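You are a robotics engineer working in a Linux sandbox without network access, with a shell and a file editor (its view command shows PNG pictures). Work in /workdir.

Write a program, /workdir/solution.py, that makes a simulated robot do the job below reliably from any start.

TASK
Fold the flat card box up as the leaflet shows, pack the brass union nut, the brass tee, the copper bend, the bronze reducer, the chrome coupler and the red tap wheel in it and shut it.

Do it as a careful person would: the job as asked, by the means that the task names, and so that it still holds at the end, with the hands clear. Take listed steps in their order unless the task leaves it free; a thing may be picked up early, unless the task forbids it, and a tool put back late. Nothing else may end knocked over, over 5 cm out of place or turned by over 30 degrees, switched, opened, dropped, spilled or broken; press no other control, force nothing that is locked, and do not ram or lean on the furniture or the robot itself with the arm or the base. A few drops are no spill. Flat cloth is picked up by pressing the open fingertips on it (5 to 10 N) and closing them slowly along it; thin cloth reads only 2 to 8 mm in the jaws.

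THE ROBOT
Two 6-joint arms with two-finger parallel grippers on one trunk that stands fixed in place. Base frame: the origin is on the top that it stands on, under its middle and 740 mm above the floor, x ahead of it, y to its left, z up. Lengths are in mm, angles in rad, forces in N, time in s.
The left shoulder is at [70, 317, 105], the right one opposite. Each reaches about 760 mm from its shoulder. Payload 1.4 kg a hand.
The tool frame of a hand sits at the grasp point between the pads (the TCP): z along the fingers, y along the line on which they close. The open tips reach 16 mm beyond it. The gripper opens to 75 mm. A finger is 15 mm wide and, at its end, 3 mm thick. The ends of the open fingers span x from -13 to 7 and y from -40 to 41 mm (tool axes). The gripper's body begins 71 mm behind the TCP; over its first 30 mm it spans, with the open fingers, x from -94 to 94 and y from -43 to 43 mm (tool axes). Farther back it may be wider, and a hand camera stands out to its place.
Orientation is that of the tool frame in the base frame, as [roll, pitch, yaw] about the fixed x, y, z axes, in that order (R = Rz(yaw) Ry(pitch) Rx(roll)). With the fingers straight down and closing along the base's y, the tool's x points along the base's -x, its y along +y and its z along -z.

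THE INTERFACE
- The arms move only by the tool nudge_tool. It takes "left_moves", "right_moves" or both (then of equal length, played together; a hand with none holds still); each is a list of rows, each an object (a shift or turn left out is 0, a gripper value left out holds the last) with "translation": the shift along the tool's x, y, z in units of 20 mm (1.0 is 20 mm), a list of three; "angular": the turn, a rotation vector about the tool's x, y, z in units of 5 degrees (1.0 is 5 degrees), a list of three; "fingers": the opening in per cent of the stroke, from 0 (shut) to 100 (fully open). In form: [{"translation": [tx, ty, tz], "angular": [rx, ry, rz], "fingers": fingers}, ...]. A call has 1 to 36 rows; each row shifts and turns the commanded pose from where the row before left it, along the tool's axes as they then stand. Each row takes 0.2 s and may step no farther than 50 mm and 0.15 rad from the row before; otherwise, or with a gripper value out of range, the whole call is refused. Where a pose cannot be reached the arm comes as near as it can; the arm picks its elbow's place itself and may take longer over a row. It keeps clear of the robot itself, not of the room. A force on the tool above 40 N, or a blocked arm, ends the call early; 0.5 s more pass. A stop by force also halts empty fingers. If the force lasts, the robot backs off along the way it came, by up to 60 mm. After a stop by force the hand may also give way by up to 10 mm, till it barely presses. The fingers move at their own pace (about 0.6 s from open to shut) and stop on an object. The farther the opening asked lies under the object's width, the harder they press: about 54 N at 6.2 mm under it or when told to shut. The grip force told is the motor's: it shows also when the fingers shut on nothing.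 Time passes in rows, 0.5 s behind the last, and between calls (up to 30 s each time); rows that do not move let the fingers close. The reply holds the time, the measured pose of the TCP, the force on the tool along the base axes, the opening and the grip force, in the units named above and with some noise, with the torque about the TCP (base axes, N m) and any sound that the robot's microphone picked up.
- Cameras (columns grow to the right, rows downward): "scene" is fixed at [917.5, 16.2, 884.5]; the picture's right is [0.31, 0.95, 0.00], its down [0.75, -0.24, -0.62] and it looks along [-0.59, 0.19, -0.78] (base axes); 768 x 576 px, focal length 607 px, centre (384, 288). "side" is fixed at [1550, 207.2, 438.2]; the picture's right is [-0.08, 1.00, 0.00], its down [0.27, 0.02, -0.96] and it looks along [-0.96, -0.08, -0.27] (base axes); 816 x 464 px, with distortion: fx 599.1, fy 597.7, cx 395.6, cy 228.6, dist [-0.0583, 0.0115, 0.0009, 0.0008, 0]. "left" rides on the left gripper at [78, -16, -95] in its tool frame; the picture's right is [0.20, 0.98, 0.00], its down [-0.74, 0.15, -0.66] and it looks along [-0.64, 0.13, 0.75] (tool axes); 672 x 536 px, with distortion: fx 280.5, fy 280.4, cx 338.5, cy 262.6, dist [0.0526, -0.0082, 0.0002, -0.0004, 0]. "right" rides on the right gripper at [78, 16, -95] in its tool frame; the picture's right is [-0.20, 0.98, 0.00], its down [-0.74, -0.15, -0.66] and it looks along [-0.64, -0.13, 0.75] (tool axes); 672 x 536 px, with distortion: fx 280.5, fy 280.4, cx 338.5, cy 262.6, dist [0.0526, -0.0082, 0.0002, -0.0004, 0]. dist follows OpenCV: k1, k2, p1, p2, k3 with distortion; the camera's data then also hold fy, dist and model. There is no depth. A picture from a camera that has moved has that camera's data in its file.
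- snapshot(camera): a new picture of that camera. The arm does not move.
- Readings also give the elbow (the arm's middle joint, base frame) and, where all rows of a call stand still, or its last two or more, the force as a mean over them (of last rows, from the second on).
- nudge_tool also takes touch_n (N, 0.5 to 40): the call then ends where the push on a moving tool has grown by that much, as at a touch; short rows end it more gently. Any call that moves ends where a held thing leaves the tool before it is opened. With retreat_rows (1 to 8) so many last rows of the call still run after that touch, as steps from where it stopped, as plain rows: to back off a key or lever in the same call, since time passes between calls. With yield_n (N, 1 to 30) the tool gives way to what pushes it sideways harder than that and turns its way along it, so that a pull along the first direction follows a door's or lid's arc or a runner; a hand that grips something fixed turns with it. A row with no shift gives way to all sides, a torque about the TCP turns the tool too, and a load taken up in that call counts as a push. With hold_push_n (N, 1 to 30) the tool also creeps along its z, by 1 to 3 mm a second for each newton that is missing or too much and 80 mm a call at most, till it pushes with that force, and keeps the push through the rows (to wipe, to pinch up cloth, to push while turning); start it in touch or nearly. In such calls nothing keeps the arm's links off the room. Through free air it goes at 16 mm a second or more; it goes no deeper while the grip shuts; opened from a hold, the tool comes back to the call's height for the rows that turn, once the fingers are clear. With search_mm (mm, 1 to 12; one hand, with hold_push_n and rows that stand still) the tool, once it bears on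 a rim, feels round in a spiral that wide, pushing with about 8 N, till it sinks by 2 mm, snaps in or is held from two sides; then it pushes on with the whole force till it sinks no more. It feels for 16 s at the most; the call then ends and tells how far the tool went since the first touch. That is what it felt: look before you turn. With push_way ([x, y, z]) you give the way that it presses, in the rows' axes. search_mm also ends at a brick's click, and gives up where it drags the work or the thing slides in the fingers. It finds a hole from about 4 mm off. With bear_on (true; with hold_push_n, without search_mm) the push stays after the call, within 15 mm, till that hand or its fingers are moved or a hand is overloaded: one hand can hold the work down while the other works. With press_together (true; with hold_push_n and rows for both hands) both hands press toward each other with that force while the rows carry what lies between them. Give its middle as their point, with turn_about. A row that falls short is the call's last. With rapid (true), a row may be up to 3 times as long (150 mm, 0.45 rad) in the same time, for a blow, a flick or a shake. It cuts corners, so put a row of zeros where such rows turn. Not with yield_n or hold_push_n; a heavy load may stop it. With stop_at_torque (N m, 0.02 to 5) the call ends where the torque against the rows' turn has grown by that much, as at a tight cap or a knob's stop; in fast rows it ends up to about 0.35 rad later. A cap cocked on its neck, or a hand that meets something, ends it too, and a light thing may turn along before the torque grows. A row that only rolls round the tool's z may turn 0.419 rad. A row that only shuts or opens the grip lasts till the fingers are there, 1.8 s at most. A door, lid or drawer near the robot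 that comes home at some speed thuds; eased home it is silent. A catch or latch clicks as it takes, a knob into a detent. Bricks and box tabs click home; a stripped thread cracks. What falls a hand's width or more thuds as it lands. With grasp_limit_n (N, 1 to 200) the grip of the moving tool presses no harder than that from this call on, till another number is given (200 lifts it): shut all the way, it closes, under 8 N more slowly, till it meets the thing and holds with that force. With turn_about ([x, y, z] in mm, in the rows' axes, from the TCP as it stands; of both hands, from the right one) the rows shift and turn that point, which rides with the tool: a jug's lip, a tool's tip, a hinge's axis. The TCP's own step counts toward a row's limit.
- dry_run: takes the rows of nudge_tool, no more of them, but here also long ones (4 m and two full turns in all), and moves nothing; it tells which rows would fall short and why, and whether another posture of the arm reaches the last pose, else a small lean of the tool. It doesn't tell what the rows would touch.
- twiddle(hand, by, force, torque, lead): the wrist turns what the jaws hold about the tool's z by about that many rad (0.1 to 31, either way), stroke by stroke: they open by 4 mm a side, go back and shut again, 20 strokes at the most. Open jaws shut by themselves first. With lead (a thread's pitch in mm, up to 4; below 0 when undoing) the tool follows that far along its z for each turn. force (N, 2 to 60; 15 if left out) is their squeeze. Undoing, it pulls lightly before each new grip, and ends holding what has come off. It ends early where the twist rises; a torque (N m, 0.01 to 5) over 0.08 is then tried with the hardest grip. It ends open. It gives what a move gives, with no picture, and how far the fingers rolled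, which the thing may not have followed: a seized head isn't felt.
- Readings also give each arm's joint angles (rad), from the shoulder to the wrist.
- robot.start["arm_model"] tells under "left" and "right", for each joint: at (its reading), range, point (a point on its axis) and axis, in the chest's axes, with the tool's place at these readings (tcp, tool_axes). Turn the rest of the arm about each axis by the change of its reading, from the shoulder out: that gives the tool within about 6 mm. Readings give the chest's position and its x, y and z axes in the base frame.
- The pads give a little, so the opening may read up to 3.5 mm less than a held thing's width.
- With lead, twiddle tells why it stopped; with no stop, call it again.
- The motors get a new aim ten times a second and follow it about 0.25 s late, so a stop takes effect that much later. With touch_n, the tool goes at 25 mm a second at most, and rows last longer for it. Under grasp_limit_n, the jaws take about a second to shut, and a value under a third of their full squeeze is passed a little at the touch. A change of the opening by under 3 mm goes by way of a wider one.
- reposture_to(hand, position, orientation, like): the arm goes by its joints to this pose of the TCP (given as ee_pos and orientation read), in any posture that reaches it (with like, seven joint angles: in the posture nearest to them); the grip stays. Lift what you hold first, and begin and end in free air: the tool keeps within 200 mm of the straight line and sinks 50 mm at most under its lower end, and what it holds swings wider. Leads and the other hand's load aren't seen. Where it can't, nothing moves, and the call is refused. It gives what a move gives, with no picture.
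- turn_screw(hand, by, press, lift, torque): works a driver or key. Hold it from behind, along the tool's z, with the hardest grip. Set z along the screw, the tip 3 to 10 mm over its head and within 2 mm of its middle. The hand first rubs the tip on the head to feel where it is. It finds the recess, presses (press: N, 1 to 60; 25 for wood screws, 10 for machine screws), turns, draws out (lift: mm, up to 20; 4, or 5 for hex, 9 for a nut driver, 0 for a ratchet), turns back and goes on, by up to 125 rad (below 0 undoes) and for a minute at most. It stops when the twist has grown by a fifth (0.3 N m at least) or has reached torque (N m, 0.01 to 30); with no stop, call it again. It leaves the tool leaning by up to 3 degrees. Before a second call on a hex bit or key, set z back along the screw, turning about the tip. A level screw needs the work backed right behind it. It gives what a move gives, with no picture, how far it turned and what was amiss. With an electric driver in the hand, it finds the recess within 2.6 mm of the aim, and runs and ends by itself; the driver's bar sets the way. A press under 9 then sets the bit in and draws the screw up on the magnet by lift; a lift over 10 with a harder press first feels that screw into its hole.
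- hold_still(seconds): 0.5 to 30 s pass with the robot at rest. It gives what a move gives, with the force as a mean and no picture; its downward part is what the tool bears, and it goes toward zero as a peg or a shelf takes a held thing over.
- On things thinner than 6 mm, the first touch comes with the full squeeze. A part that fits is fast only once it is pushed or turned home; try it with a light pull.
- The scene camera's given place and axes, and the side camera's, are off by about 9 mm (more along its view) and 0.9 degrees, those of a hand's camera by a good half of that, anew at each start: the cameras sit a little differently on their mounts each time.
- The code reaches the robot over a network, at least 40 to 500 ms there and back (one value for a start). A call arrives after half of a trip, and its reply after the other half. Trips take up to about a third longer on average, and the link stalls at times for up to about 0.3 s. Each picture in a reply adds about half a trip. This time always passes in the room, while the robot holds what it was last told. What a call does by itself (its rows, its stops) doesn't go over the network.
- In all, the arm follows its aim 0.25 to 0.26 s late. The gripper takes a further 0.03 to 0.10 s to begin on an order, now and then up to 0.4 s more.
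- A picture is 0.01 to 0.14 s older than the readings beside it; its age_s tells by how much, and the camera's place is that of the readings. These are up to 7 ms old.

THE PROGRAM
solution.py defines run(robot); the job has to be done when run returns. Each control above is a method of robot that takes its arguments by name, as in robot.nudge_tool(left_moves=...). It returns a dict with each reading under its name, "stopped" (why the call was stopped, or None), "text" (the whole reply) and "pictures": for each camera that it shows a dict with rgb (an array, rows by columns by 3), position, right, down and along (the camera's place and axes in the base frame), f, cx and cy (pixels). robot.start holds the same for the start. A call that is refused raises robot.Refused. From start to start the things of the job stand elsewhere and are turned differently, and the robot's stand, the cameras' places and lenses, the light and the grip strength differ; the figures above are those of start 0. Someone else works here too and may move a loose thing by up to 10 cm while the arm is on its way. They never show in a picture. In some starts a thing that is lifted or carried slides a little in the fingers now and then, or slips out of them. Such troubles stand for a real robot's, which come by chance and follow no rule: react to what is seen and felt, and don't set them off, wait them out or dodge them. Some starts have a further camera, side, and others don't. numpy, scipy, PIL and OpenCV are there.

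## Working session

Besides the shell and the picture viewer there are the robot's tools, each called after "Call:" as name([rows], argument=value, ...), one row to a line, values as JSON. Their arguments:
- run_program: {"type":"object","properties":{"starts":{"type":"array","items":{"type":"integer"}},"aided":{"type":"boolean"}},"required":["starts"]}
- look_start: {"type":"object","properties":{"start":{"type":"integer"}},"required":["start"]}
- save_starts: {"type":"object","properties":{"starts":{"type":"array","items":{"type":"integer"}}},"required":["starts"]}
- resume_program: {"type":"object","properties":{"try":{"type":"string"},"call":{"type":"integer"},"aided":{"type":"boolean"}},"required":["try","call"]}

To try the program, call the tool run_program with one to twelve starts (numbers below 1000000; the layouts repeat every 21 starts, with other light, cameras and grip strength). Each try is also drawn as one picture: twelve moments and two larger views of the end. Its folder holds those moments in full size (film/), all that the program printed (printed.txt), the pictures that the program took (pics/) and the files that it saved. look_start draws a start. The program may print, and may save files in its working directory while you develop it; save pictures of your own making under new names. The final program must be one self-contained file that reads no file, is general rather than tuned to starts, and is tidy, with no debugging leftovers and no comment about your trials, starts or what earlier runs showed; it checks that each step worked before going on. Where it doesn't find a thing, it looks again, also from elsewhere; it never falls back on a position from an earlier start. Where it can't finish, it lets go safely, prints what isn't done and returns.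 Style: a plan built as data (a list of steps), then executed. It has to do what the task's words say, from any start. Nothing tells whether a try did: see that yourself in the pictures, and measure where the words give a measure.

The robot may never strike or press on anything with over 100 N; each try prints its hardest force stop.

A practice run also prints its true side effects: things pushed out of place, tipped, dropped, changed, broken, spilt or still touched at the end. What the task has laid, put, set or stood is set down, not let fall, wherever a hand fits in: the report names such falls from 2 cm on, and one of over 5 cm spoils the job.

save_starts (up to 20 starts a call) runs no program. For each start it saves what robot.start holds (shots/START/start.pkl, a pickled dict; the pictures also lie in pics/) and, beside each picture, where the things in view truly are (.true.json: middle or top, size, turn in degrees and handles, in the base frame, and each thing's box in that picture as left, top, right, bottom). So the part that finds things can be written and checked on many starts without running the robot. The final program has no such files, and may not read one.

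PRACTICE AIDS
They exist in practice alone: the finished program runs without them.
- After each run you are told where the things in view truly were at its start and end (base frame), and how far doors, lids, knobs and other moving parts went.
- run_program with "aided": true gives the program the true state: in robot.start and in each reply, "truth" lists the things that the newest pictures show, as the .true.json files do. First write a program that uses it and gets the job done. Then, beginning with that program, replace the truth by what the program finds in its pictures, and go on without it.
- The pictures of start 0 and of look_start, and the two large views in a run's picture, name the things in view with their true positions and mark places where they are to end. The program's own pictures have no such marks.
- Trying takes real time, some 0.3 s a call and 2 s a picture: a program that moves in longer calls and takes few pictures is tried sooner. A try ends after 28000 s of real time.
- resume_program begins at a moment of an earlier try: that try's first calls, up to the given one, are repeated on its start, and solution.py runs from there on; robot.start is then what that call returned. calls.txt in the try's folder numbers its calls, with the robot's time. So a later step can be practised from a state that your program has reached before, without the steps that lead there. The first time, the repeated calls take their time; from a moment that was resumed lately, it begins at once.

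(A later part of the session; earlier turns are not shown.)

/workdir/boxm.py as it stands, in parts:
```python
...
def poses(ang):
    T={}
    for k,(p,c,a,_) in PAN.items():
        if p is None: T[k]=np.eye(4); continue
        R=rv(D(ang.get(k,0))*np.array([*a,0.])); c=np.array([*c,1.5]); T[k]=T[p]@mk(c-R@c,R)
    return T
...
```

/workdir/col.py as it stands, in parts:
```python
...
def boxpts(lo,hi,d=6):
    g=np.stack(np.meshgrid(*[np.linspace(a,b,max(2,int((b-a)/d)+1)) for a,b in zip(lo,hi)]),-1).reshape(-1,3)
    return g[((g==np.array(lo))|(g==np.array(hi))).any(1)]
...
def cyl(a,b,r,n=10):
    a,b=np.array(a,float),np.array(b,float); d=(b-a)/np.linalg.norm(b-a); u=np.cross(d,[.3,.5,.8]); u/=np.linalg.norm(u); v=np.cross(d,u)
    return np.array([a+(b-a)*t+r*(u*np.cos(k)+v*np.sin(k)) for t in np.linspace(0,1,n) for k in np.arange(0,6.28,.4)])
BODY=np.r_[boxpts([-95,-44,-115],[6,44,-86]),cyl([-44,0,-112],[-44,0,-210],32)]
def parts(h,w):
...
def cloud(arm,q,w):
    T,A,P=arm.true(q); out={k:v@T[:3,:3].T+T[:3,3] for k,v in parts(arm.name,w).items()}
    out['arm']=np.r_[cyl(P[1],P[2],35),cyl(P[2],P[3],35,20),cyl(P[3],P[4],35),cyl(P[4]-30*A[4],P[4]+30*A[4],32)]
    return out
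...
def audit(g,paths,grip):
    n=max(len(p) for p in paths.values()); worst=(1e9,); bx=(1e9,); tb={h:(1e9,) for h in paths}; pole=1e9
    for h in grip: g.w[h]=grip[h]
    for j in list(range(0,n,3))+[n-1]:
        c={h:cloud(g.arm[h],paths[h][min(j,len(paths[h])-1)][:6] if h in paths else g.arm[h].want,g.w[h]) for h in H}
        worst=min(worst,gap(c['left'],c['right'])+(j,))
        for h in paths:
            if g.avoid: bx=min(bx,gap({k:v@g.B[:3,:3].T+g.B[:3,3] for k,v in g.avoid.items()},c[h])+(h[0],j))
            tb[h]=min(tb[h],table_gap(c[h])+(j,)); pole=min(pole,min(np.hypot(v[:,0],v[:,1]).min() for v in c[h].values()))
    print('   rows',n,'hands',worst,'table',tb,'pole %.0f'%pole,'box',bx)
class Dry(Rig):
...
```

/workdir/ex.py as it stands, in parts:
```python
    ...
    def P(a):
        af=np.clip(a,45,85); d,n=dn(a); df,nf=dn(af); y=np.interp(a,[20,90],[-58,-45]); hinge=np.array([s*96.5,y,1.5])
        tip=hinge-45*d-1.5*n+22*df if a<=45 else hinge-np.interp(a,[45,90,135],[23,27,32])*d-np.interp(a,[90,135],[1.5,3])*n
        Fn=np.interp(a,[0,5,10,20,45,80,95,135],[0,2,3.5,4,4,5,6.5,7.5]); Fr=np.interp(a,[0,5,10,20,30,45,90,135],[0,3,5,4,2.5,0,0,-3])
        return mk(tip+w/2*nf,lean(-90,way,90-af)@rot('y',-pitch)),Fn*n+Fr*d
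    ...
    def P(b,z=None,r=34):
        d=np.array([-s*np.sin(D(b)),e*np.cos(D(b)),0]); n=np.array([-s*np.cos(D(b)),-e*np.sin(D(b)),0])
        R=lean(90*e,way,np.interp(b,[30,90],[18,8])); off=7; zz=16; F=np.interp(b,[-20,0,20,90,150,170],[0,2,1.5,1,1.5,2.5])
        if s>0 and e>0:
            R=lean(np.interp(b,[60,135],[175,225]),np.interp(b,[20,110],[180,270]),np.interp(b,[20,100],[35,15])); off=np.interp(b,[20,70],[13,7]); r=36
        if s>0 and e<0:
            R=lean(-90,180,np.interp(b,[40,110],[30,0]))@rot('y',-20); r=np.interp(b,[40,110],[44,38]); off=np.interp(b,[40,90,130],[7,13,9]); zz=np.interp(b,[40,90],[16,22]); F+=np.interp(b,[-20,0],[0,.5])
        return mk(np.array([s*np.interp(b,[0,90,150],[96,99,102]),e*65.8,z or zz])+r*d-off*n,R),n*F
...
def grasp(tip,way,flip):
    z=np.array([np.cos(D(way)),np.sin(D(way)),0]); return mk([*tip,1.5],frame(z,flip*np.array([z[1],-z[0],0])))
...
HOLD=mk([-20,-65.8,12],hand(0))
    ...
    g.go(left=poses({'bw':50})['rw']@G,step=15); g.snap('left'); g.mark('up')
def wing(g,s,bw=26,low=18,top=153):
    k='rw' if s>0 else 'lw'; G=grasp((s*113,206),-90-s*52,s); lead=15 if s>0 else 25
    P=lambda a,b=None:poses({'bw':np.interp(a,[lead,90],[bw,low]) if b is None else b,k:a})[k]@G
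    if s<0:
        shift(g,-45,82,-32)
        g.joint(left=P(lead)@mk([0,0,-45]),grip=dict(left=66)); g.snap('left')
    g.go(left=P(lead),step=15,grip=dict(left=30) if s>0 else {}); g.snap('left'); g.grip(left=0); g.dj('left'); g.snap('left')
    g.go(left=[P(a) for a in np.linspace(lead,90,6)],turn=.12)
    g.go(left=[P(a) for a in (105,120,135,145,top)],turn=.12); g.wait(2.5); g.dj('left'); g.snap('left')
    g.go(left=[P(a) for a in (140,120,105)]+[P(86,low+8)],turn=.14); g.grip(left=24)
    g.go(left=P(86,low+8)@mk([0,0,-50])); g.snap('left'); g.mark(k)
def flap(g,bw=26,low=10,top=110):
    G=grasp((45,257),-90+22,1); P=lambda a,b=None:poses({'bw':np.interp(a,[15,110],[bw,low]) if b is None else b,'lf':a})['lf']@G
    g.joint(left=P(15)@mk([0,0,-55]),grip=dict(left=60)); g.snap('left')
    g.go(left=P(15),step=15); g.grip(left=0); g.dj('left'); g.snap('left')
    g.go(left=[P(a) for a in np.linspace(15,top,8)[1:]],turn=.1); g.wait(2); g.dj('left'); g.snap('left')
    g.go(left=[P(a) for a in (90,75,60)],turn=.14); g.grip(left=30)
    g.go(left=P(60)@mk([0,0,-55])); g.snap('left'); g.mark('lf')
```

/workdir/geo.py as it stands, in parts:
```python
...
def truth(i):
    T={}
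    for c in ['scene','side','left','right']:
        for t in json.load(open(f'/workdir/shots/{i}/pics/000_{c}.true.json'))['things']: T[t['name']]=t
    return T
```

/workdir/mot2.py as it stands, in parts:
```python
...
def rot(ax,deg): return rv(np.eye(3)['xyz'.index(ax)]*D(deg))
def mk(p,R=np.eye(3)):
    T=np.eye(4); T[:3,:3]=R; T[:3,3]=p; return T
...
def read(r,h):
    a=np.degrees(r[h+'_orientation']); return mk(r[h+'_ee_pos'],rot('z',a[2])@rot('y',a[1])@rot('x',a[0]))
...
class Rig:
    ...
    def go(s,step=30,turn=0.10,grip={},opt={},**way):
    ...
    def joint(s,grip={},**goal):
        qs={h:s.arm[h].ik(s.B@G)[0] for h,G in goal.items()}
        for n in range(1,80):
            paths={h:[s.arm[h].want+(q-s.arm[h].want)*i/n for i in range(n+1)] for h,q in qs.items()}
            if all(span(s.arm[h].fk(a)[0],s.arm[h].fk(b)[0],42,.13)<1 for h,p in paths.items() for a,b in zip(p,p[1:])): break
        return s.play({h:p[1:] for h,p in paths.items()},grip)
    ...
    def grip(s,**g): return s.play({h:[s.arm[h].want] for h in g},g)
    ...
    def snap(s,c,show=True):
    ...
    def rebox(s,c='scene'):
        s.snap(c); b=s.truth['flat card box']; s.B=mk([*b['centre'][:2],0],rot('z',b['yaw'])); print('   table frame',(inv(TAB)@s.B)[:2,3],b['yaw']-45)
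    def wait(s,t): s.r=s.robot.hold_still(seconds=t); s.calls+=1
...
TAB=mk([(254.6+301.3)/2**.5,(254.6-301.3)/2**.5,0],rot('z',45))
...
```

Call:
resume_program(try="034_start0", call=171, aided=true)

```text
start 0: the program crashed; ended at 319 s after 8 calls; force stops 0; side effects: carton front is still touched; carton inner is still touched; carton right dust is still touched; picture: runs/035_start0/film.png
truly, at the start (base frame, mm): flat card box middle [255.0, 144.0, 2.0], turned 40.0 degrees; brass union nut middle [527.0, 415.0, 12.0], turned -96.0 degrees; flat card box inside top [254.0, 145.0, 3.0], turned 40.0 degrees; brass tee middle [520.0, 353.0, 14.0], turned -96.0 degrees; copper bend middle [514.0, 283.0, 13.0], turned -96.0 degrees; bronze reducer middle [597.0, 408.0, 14.0], turned -96.0 degrees; chrome coupler middle [591.0, 346.0, 14.0], turned -96.0 degrees; red tap wheel middle [585.0, 284.0, 13.0], turned -96.0 degrees; pink t-shirt middle [361.0, 523.0, 35.0], its own corners (two of the hem, then the upper outer ends) [[415.0, 462.0, 2.0], [349.0, 503.0, 1.0], [419.0, 604.0, 1.0], [353.0, 428.0, 3.0]], the middle of its top edge [334.0, 625.0, 2.0], 17% lying open; flat card box right lid wing middle [223.0, 353.0, 2.0], turned to 0.0 degrees (shut 90.0, open 0.0); flat card box lid flap middle [89.0, 344.0, 2.0], turned to 0.0 degrees (shut 90.0, open 0.0); flat card box lid middle [141.0, 281.0, 2.0], turned to -0.0 degrees (shut 90.0, open 0.0); flat card box right back ear middle [289.0, 290.0, 2.0], turned to 0.0 degrees (shut 90.0, open 0.0); flat card box inner wall middle [346.0, 34.0, 2.0], turned to 0.0 degrees (shut 90.0, open 0.0); flat card box back wall middle [197.0, 214.0, 2.0], turned to -0.0 degrees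 (shut 90.0, open 0.0); flat card box left front ear middle [224.0, -5.0, 2.0], turned to -0.0 degrees (shut 90.0, open 0.0)
truly, at the end (base frame, mm): flat card box middle [313.0, -10.0, 2.0], turned 43.0 degrees; brass union nut middle [527.0, 415.0, 12.0], turned -96.0 degrees; flat card box inside top [312.0, -8.0, 3.0], turned 43.0 degrees; brass tee middle [520.0, 353.0, 14.0], turned -96.0 degrees; copper bend middle [514.0, 283.0, 13.0], turned -96.0 degrees; bronze reducer middle [597.0, 408.0, 14.0], turned -96.0 degrees; chrome coupler middle [591.0, 346.0, 14.0], turned -96.0 degrees; red tap wheel middle [585.0, 284.0, 13.0], turned -96.0 degrees; flat card box inner wall middle [356.0, -55.0, 25.0], turned to 98.0 degrees (shut 90.0, open 0.0); flat card box front wall middle [361.0, -60.0, 24.0], turned to 90.0 degrees (shut 90.0, open 0.0); flat card box wall top middle [358.0, -58.0, 47.0], turned to 82.6 degrees (shut 90.0, open 0.0); flat card box right lid wing middle [258.0, 170.0, 52.0], turned to 125.5 degrees (shut 90.0, open 0.0); flat card box left front ear middle [308.0, -104.0, 25.0], turned to 89.6 degrees (shut 90.0, open 0.0); flat card box lid middle [196.0, 116.0, 38.0], turned to 2.5 degrees (shut 90.0, open 0.0); flat card box lid flap middle [144.0, 172.0, 67.0], turned to -0.0 degrees (shut 90.0, open 0.0); flat card box right front ear middle [408.0, -11.0, 25.0], turned to 89.6 degrees (shut 90.0, open 0.0)
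truly, parts that move: flat card box right lid wing turns from 90 (shut) to 0 (open) degrees: 0 at the start, 0 to 125.5 on the way, 125.5 at the end; flat card box lid flap turns from 90 (shut) to 0 (open) degrees: 0 at the start, 0 to 0 on the way, -0 at the end; flat card box lid turns from 90 (shut) to 0 (open) degrees: -0 at the start, -11.7 to 11.9 on the way, 2.5 at the end; flat card box right back ear turns from 90 (shut) to 0 (open) degrees: 0 at the start, -1.1 to 172 on the way, 98.2 at the end; flat card box inner wall turns from 90 (shut) to 0 (open) degrees: 0 at the start, 0 to 101.2 on the way, 98 at the end; flat card box back wall turns from 90 (shut) to 0 (open) degrees: -0 at the start, -1.9 to 0.2 on the way, -0 at the end; flat card box left front ear turns from 90 (shut) to 0 (open) degrees: -0 at the start, -1.2 to 142.2 on the way, 89.6 at the end; flat card box right side turns from 90 (shut) to 0 (open) degrees: 79 at the start, 65 to 91.3 on the way, 88.8 at the end
    lidabs 40    r 315 -11 2 43.0 0 iw=98 wt=82 rlw=1
   table frame [-39.6  70.8] -2.0
ik short by 0.1, tilt 13
    lidabs 33    bw 33    l 314 -11 2 43.0 0 iw=98 wt=82 rlw=1
   l Fj [-1.3 -0.6  1. ] told [ 0.8  0.6 -0.5] at [112.8 192.9  60. ]
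    lidabs 18    bw 32    l 314 -10 3 43.0 1 iw=98 wt=83 rlw=18 lid=-12
ik short by 0.1, tilt 13
!! ["left hand out of reach, approached as far as the arm can: row 8 (row 8: the arm would meet the robot's body; short by 2.0 mm and 0.087 rad)"]
    lidabs 21    bw 19    s 313 -10 2 43.0 0 iw=98 wt=83 rlw=126 lid=2
Traceback (most recent call last):
  File "solution.py", line 5, in run
    wing(g,1); wing(g,-1); flap(g)
    ~~~~^^^^^
  File "/workdir/ex.py", line 176, in wing
    g.go(left=[P(a) for a in (105,120,135,145,top)],turn=.12); g.wait(2.5); g.dj('left'); g.snap('left')
    ~~~~^^^^^^^^^^^^^^^^^^^^^^^^^^^^^^^^^^^^^^^^^^^^^^^^^^^^^
  File "/workdir/mot2.py", line 126, in go
    return s.play({h:p[1:] for h,p in paths.items()},grip,**opt)
           ~~~~~~^^^^^^^^^^^^^^^^^^^^^^^^^^^^^^^^^^^^^^^^^^^^^^^
  File "/workdir/mot2.py", line 111, in play
    s.snap('scene'); s.save(); raise SystemError('stopped')
                               ^^^^^^^^^^^^^^^^^^^^^^^^^^^^
SystemError: stopped
```

```bash
cd /workdir && cat > s5.py <<'E'
from col import *; from ex import *
g=Dry(); L=g.arm['left']
def rep(G,t):
    q=L.ik(G)[0]; T,A,P=L.fk(q); c=cloud(L,q,3)
    print(t,np.degrees(q).round(),'P',P[1:].round().tolist(),{k:round(np.hypot(v[:,0],v[:,1]).min()) for k,v in c.items()},'own',{k:round(KD(cyl([60,300,0],P[1],40)).query(v)[0].min()) for k,v in c.items() if k!='arm'})
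B=TAB@mk([-39.6,70.8,0],rot('z',-2))
for a in (120,130,140,153): rep(B@poses({'bw':18,'rw':a})['rw']@grasp((113,206),-142,1),a)
B=TAB@mk([-43,78.6,0]); rep(B@poses({'bw':32,'rw':158})['rw']@grasp((108,211),-130,1),'034')
B=TAB@mk([-50,77,0],rot('z',-32)); rep(B@poses({'bw':46,'lw':20})['lw']@grasp((-108,211),-50,-1)@mk([0,0,-45]),'034l')
E
python3 s5.py
```

```text
120 [ 52. -25. 140.  45. 114. -10.] P [[72.0, 284.0, 105.0], [5.0, 372.0, 345.0], [155.0, 176.0, 294.0], [193.0, 126.0, 238.0], [188.0, 156.0, 194.0]] {'f1': 262, 'f2': 247, 'body': 179, 'cam': 251, 'arm': 183} own {'f1': 123, 'f2': 115, 'body': 103, 'cam': 25}
130 [ 61. -23. 143.  43. 124.  -7.] P [[69.0, 283.0, 105.0], [20.0, 373.0, 348.0], [136.0, 160.0, 277.0], [165.0, 108.0, 218.0], [168.0, 144.0, 178.0]] {'f1': 242, 'f2': 231, 'body': 150, 'cam': 234, 'arm': 150} own {'f1': 118, 'f2': 111, 'body': 95, 'cam': 19}
140 [ 69. -19. 146.  41. 135.  -5.] P [[67.0, 281.0, 105.0], [36.0, 362.0, 355.0], [119.0, 145.0, 256.0], [138.0, 95.0, 191.0], [149.0, 135.0, 159.0]] {'f1': 224, 'f2': 216, 'body': 126, 'cam': 220, 'arm': 119} own {'f1': 114, 'f2': 108, 'body': 89, 'cam': 11}
153 [ 77. -11. 149.  39. 146.  -1.] P [[64.0, 281.0, 105.0], [53.0, 331.0, 364.0], [98.0, 128.0, 222.0], [107.0, 85.0, 150.0], [128.0, 129.0, 128.0]] {'f1': 204, 'f2': 198, 'body': 103, 'cam': 207, 'arm': 84} own {'f1': 110, 'f2': 106, 'body': 86, 'cam': 4}
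034 [ 78. -21. 146.  47. 140. -16.] P [[64.0, 281.0, 105.0], [44.0, 373.0, 352.0], [93.0, 143.0, 260.0], [103.0, 95.0, 193.0], [122.0, 135.0, 165.0]] {'f1': 188, 'f2': 182, 'body': 110, 'cam': 212, 'arm': 86} own {'f1': 113, 'f2': 98, 'body': 73, 'cam': 40}
034l [113. -22. 131.  78. 134. -13.] P [[52.0, 282.0, 105.0], [90.0, 371.0, 351.0], [-8.0, 140.0, 327.0], [-20.0, 112.0, 249.0], [19.0, 141.0, 229.0]] {'f1': 76, 'f2': 81, 'body': 63, 'cam': 166, 'arm': 66} own {'f1': 130, 'f2': 111, 'body': 96, 'cam': 113}
```

```bash
cd /workdir && python3 - <<'E'
s=open('col.py').read().replace("boxpts([-95,-44,-115],[6,44,-86])","boxpts([-95,-45,-112],[6,45,-76])")
s=s.replace("""    print('   rows',n,'hands',worst,'table',tb,'pole %.0f'%pole,'box',bx)""","""    print('   rows',n,'hands',worst[:3],'table',[v[:2] for v in tb.values()],'pole %.0f own %.0f'%(pole,own),'box',bx)""")
s=s.replace("pole=1e9\n","pole=1e9; own=1e9\n").replace("            if g.avoid:","            own=min(own,min(KD(cyl([60,300 if h=='left' else -300,0],[60,300 if h=='left' else -300,125],40)).query(v)[0].min() for k,v in c[h].items() if k!='arm'))\n            if g.avoid:")
open('col.py','w').write(s)
s=open('ex.py').read()
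s=s.replace("def wing(g,s,bw=26,low=18,top=153):","def wing(g,s,bw=36,low=32,top=146):").replace("G=grasp((s*113,206),-90-s*52,s); lead=15 if s>0 else 25","G=grasp((s*108,205),-90-s*40,s); lead=10 if s>0 else 20").replace("(105,120,135,145,top)","(105,120,135,top)").replace("[P(86,low+8)],turn=.14); g.grip(left=24)\n    g.go(left=P(86,low+8)","[P(82,low+3)],turn=.14); g.grip(left=24)\n    g.go(left=P(82,low+3)").replace("def flap(g,bw=26,low=10,top=110)","def flap(g,bw=34,low=12,top=110)")
open('ex.py','w').write(s)
s=open('mot2.py').read().replace("        s.snap(c); b=s.truth['flat card box']; s.B=mk([*b['centre'][:2],0],rot('z',b['yaw']));","        s.snap(c); b=s.truth['flat card box']; s.B=mk([*b['centre'][:2],0],rot('z',b['yaw']));")
open('mot2.py','w').write(s)
E
cat > t.py <<'E'
from col import *; from ex import *
g=Dry(TAB@mk([-40,72,0],rot('z',-2))); g.tell=lambda:0
g.joint(left=poses({'bw':50})['rw']@grasp((110,202),-110,1),right=HOLD,grip=dict(left=70))
wing(g,1);wing(g,-1);flap(g)
E
python3 t.py | cut -c1-110
```

```text
   rows 11 hands (150, 'f2', 'body') table [(64, 'f1'), (12, 'f1')] pole 237 own 92 box (1000000000.0,)
   rows 5 hands (169, 'f2', 'body') table [(63, 'body')] pole 269 own 103 box (1000000000.0,)
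   rows 1 hands (195, 'f2', 'f1') table [(63, 'body')] pole 271 own 103 box (1000000000.0,)
   rows 16 hands (137, 'body', 'arm') table [(63, 'body')] pole 251 own 74 box (1000000000.0,)
   rows 11 hands (140, 'body', 'arm') table [(79, 'f2')] pole 132 own 47 box (1000000000.0,)
   rows 9 hands (130, 'body', 'arm') table [(80, 'f2')] pole 145 own 50 box (1000000000.0,)
   rows 1 hands (130, 'body', 'arm') table [(90, 'f1')] pole 256 own 91 box (1000000000.0,)
   rows 2 hands (137, 'body', 'arm') table [(100, 'arm')] pole 257 own 101 box (1000000000.0,)
MARK rw 11.200000000000001
   rows 7 hands (144, 'body', 'arm') table [(12, 'f1')] pole 210 own 212 box (1000000000.0,)
   rows 2 hands (147, 'body', 'arm') table [(12, 'f2')] pole 210 own 212 box (1000000000.0,)
   rows 17 hands (141, 'f2', 'arm') table [(84, 'f2')] pole 68 own 44 box (1000000000.0,)
   rows 3 hands (177, 'f1', 'f1') table [(58, 'f2')] pole 92 own 35 box (1000000000.0,)
   rows 1 hands (184, 'body', 'cam') table [(83, 'f2')] pole 92 own 35 box (1000000000.0,)
   rows 16 hands (146, 'body', 'body') table [(83, 'f2')] pole 82 own 35 box (1000000000.0,)
   rows 11 hands (144, 'f1', 'body') table [(79, 'f1')] pole 172 own 48 box (1000000000.0,)
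   rows 9 hands (141, 'f1', 'cam') table [(80, 'f1')] pole 140 own 54 box (1000000000.0,)
   rows 1 hands (140, 'f1', 'cam') table [(90, 'f2')] pole 140 own 55 box (1000000000.0,)
   rows 2 hands (155, 'f1', 'cam') table [(91, 'arm')] pole 140 own 71 box (1000000000.0,)
MARK lw 25.0
   rows 15 hands (164, 'body', 'arm') table [(91, 'arm')] pole 158 own 67 box (1000000000.0,)
   rows 4 hands (210, 'f2', 'f1') table [(87, 'f1')] pole 230 own 84 box (1000000000.0,)
   rows 1 hands (229, 'f2', 'f1') table [(92, 'arm')] pole 244 own 85 box (1000000000.0,)
   rows 14 hands (73, 'arm', 'arm') table [(47, 'f2')] pole 217 own 89 box (1000000000.0,)
   rows 6 hands (97, 'arm', 'arm') table [(55, 'f2')] pole 220 own 109 box (1000000000.0,)
   rows 1 hands (200, 'body', 'arm') table [(82, 'f1')] pole 241 own 109 box (1000000000.0,)
   rows 2 hands (203, 'body', 'arm') table [(94, 'arm')] pole 228 own 110 box (1000000000.0,)
MARK lf 33.6
```

Call:
resume_program(try="034_start0", call=171, aided=true)

```text
start 0: the program crashed; ended at 335 s after 18 calls; force stops 0; side effects: carton front is still touched; carton inner is still touched; picture: runs/036_start0/film.png
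truly, at the start (base frame, mm): flat card box middle [255.0, 144.0, 2.0], turned 40.0 degrees; brass union nut middle [527.0, 415.0, 12.0], turned -96.0 degrees; flat card box inside top [254.0, 145.0, 3.0], turned 40.0 degrees; brass tee middle [520.0, 353.0, 14.0], turned -96.0 degrees; copper bend middle [514.0, 283.0, 13.0], turned -96.0 degrees; bronze reducer middle [597.0, 408.0, 14.0], turned -96.0 degrees; chrome coupler middle [591.0, 346.0, 14.0], turned -96.0 degrees; red tap wheel middle [585.0, 284.0, 13.0], turned -96.0 degrees; pink t-shirt middle [361.0, 523.0, 35.0], its own corners (two of the hem, then the upper outer ends) [[415.0, 462.0, 2.0], [349.0, 503.0, 1.0], [419.0, 604.0, 1.0], [353.0, 428.0, 3.0]], the middle of its top edge [334.0, 625.0, 2.0], 17% lying open; flat card box right lid wing middle [223.0, 353.0, 2.0], turned to 0.0 degrees (shut 90.0, open 0.0); flat card box lid flap middle [89.0, 344.0, 2.0], turned to 0.0 degrees (shut 90.0, open 0.0); flat card box lid middle [141.0, 281.0, 2.0], turned to -0.0 degrees (shut 90.0, open 0.0); flat card box right back ear middle [289.0, 290.0, 2.0], turned to 0.0 degrees (shut 90.0, open 0.0); flat card box inner wall middle [346.0, 34.0, 2.0], turned to 0.0 degrees (shut 90.0, open 0.0); flat card box back wall middle [197.0, 214.0, 2.0], turned to -0.0 degrees (shut 90.0, open 0.0); flat card box left front ear middle [224.0, -5.0, 2.0], turned to -0.0 degrees (shut 90.0, open 0.0)
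truly, at the end (base frame, mm): flat card box middle [309.0, -10.0, 2.0], turned 13.0 degrees; brass union nut middle [527.0, 415.0, 12.0], turned -96.0 degrees; flat card box inside top [309.0, -8.0, 3.0], turned 13.0 degrees; brass tee middle [520.0, 353.0, 14.0], turned -96.0 degrees; copper bend middle [514.0, 283.0, 13.0], turned -96.0 degrees; bronze reducer middle [597.0, 408.0, 14.0], turned -96.0 degrees; chrome coupler middle [591.0, 346.0, 14.0], turned -96.0 degrees; red tap wheel middle [585.0, 284.0, 13.0], turned -96.0 degrees; flat card box inner wall middle [323.0, -71.0, 25.0], turned to 98.2 degrees (shut 90.0, open 0.0); flat card box front wall middle [324.0, -77.0, 24.0], turned to 89.8 degrees (shut 90.0, open 0.0); flat card box wall top middle [323.0, -74.0, 47.0], turned to 82.4 degrees (shut 90.0, open 0.0); flat card box left front ear middle [257.0, -89.0, 25.0], turned to 89.6 degrees (shut 90.0, open 0.0); flat card box left lid wing middle [168.0, 123.0, 67.0], turned to 0.2 degrees (shut 90.0, open 0.0); flat card box left side middle [214.0, -31.0, 24.0], turned to 88.9 degrees (shut 90.0, open 0.0); flat card box lid flap middle [260.0, 210.0, 112.0], turned to -0.0 degrees (shut 90.0, open 0.0); flat card box left back ear middle [226.0, 35.0, 24.0], turned to 98.4 degrees (shut 90.0, open 0.0)
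truly, parts that move: flat card box right lid wing turns from 90 (shut) to 0 (open) degrees: 0 at the start, 0 to 144.4 on the way, 81.8 at the end; flat card box lid flap turns from 90 (shut) to 0 (open) degrees: 0 at the start, 0 to 0 on the way, -0 at the end; flat card box lid turns from 90 (shut) to 0 (open) degrees: -0 at the start, -3.5 to 0.5 on the way, -1.7 at the end; flat card box right back ear turns from 90 (shut) to 0 (open) degrees: 0 at the start, 0 to 0 on the way, 0 at the end; flat card box inner wall turns from 90 (shut) to 0 (open) degrees: 0 at the start, 0 to 98.2 on the way, 98.2 at the end; flat card box back wall turns from 90 (shut) to 0 (open) degrees: -0 at the start, -0 to -0 on the way, -0 at the end; flat card box left front ear turns from 90 (shut) to 0 (open) degrees: -0 at the start, -0 to 89.9 on the way, 89.6 at the end; flat card box front wall turns from 90 (shut) to 0 (open) degrees: 90 at the start, 89.8 to 90.5 on the way, 89.8 at the end
    lidabs 40    r 315 -11 2 43.0 0 iw=98 wt=82 rlw=1
   table frame [-39.6  70.8] -2.0
    lidabs 40    bw 39    l 314 -11 2 43.0 0 iw=98 wt=82 rlw=1
   l Fj [1.4 1.  1.5] told [ 2.3 -0.1  0.5] at [108.3 176.9  83.9]
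    lidabs 36    bw 36    l 314 -11 2 43.0 0 iw=98 wt=82 rlw=10
   l Fj [-2.3  0.6  3.8] told [-0.3  1.8  0.4] at [ 79.4 182.4  79.8]
    lidabs 31    bw 34    l 314 -10 2 43.0 0 iw=98 wt=82 rlw=144 lid=-4
    lidabs 35    l 313 -10 2 43.0 0 iw=98 wt=82 rlw=82
MARK rw call 184 t 326.7
   r Fj [ 0.1 -0.1 -3.2] told [-0.8 -0.5 -3.3] at [-18.9 -68.2   9.5]
    bw 36    r 309 -10 2 13.0 0 iw=98 wt=82 lid=-2
   table frame [-43.2  75.7] -32.0
!! ["left hand out of reach, approached as far as the arm can: row 12 (row 12: the arm would meet the robot's body; short by 1.0 mm and 0.052 rad)"]
    lidabs 35    s 309 -10 2 13.0 0 iw=98 wt=82
Traceback (most recent call last):
  File "solution.py", line 5, in run
    wing(g,1); wing(g,-1); flap(g)
               ~~~~^^^^^^
  File "/workdir/ex.py", line 173, in wing
    g.joint(left=P(lead)@mk([0,0,-45]),grip=dict(left=66)); g.snap('left')
    ~~~~~~~^^^^^^^^^^^^^^^^^^^^^^^^^^^^^^^^^^^^^^^^^^^^^^^
  File "/workdir/mot2.py", line 136, in joint
    return s.play({h:p[1:] for h,p in paths.items()},grip)
           ~~~~~~^^^^^^^^^^^^^^^^^^^^^^^^^^^^^^^^^^^^^^^^^
  File "/workdir/mot2.py", line 111, in play
    s.snap('scene'); s.save(); raise SystemError('stopped')
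                               ^^^^^^^^^^^^^^^^^^^^^^^^^^^^
SystemError: stopped
```

```bash
cd /workdir; ls
```

```text
__pycache__
boxm.py
col.py
ex.py
fit0.py
fit1.py
geo.py
mont.py
mot.py
mot2.py
off.py
pics
runs
s1.py
s2.py
s3.py
s4.py
s5.py
shots
solution.py
start0
t.py
v
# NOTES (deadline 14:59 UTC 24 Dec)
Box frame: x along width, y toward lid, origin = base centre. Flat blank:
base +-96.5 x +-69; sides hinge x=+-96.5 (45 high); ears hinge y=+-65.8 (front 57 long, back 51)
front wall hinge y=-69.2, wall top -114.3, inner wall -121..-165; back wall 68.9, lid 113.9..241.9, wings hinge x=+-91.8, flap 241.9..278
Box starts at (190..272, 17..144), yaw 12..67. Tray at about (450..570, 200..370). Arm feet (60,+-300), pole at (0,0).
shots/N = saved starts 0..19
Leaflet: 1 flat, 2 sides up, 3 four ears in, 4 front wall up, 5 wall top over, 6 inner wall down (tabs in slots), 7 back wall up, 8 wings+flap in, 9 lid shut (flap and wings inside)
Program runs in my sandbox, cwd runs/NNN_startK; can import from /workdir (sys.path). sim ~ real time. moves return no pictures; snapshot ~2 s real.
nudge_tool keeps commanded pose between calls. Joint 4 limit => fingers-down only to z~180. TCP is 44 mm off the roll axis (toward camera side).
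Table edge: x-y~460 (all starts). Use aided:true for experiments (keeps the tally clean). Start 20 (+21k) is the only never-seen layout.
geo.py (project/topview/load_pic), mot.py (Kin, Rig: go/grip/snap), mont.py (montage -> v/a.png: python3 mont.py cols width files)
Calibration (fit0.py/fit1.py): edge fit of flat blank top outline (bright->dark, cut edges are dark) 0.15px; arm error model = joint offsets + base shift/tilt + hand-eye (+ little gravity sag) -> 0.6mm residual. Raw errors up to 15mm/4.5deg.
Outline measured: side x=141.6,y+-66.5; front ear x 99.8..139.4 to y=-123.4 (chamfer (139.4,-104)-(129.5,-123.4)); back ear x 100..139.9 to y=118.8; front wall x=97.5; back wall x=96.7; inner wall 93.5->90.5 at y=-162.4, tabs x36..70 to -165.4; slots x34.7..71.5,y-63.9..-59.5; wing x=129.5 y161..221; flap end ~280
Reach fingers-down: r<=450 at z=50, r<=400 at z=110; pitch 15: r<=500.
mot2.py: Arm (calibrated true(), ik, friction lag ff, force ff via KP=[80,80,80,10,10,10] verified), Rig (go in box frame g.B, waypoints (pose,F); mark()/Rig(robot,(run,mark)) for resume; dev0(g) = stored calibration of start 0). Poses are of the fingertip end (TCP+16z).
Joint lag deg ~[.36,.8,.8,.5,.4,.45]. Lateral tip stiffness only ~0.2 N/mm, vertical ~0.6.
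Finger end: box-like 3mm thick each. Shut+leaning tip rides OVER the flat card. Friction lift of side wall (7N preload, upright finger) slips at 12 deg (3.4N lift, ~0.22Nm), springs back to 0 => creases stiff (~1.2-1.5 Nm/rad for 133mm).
Table edge (start 0, measured): (x-y)/1.414=301.3. Table frame: u=(x+y)/1.414-254.6, v=301.3-(x-y)/1.414: left base (0,471), right base (-424,47), pole (-255,301), tray ~(325,150)
```

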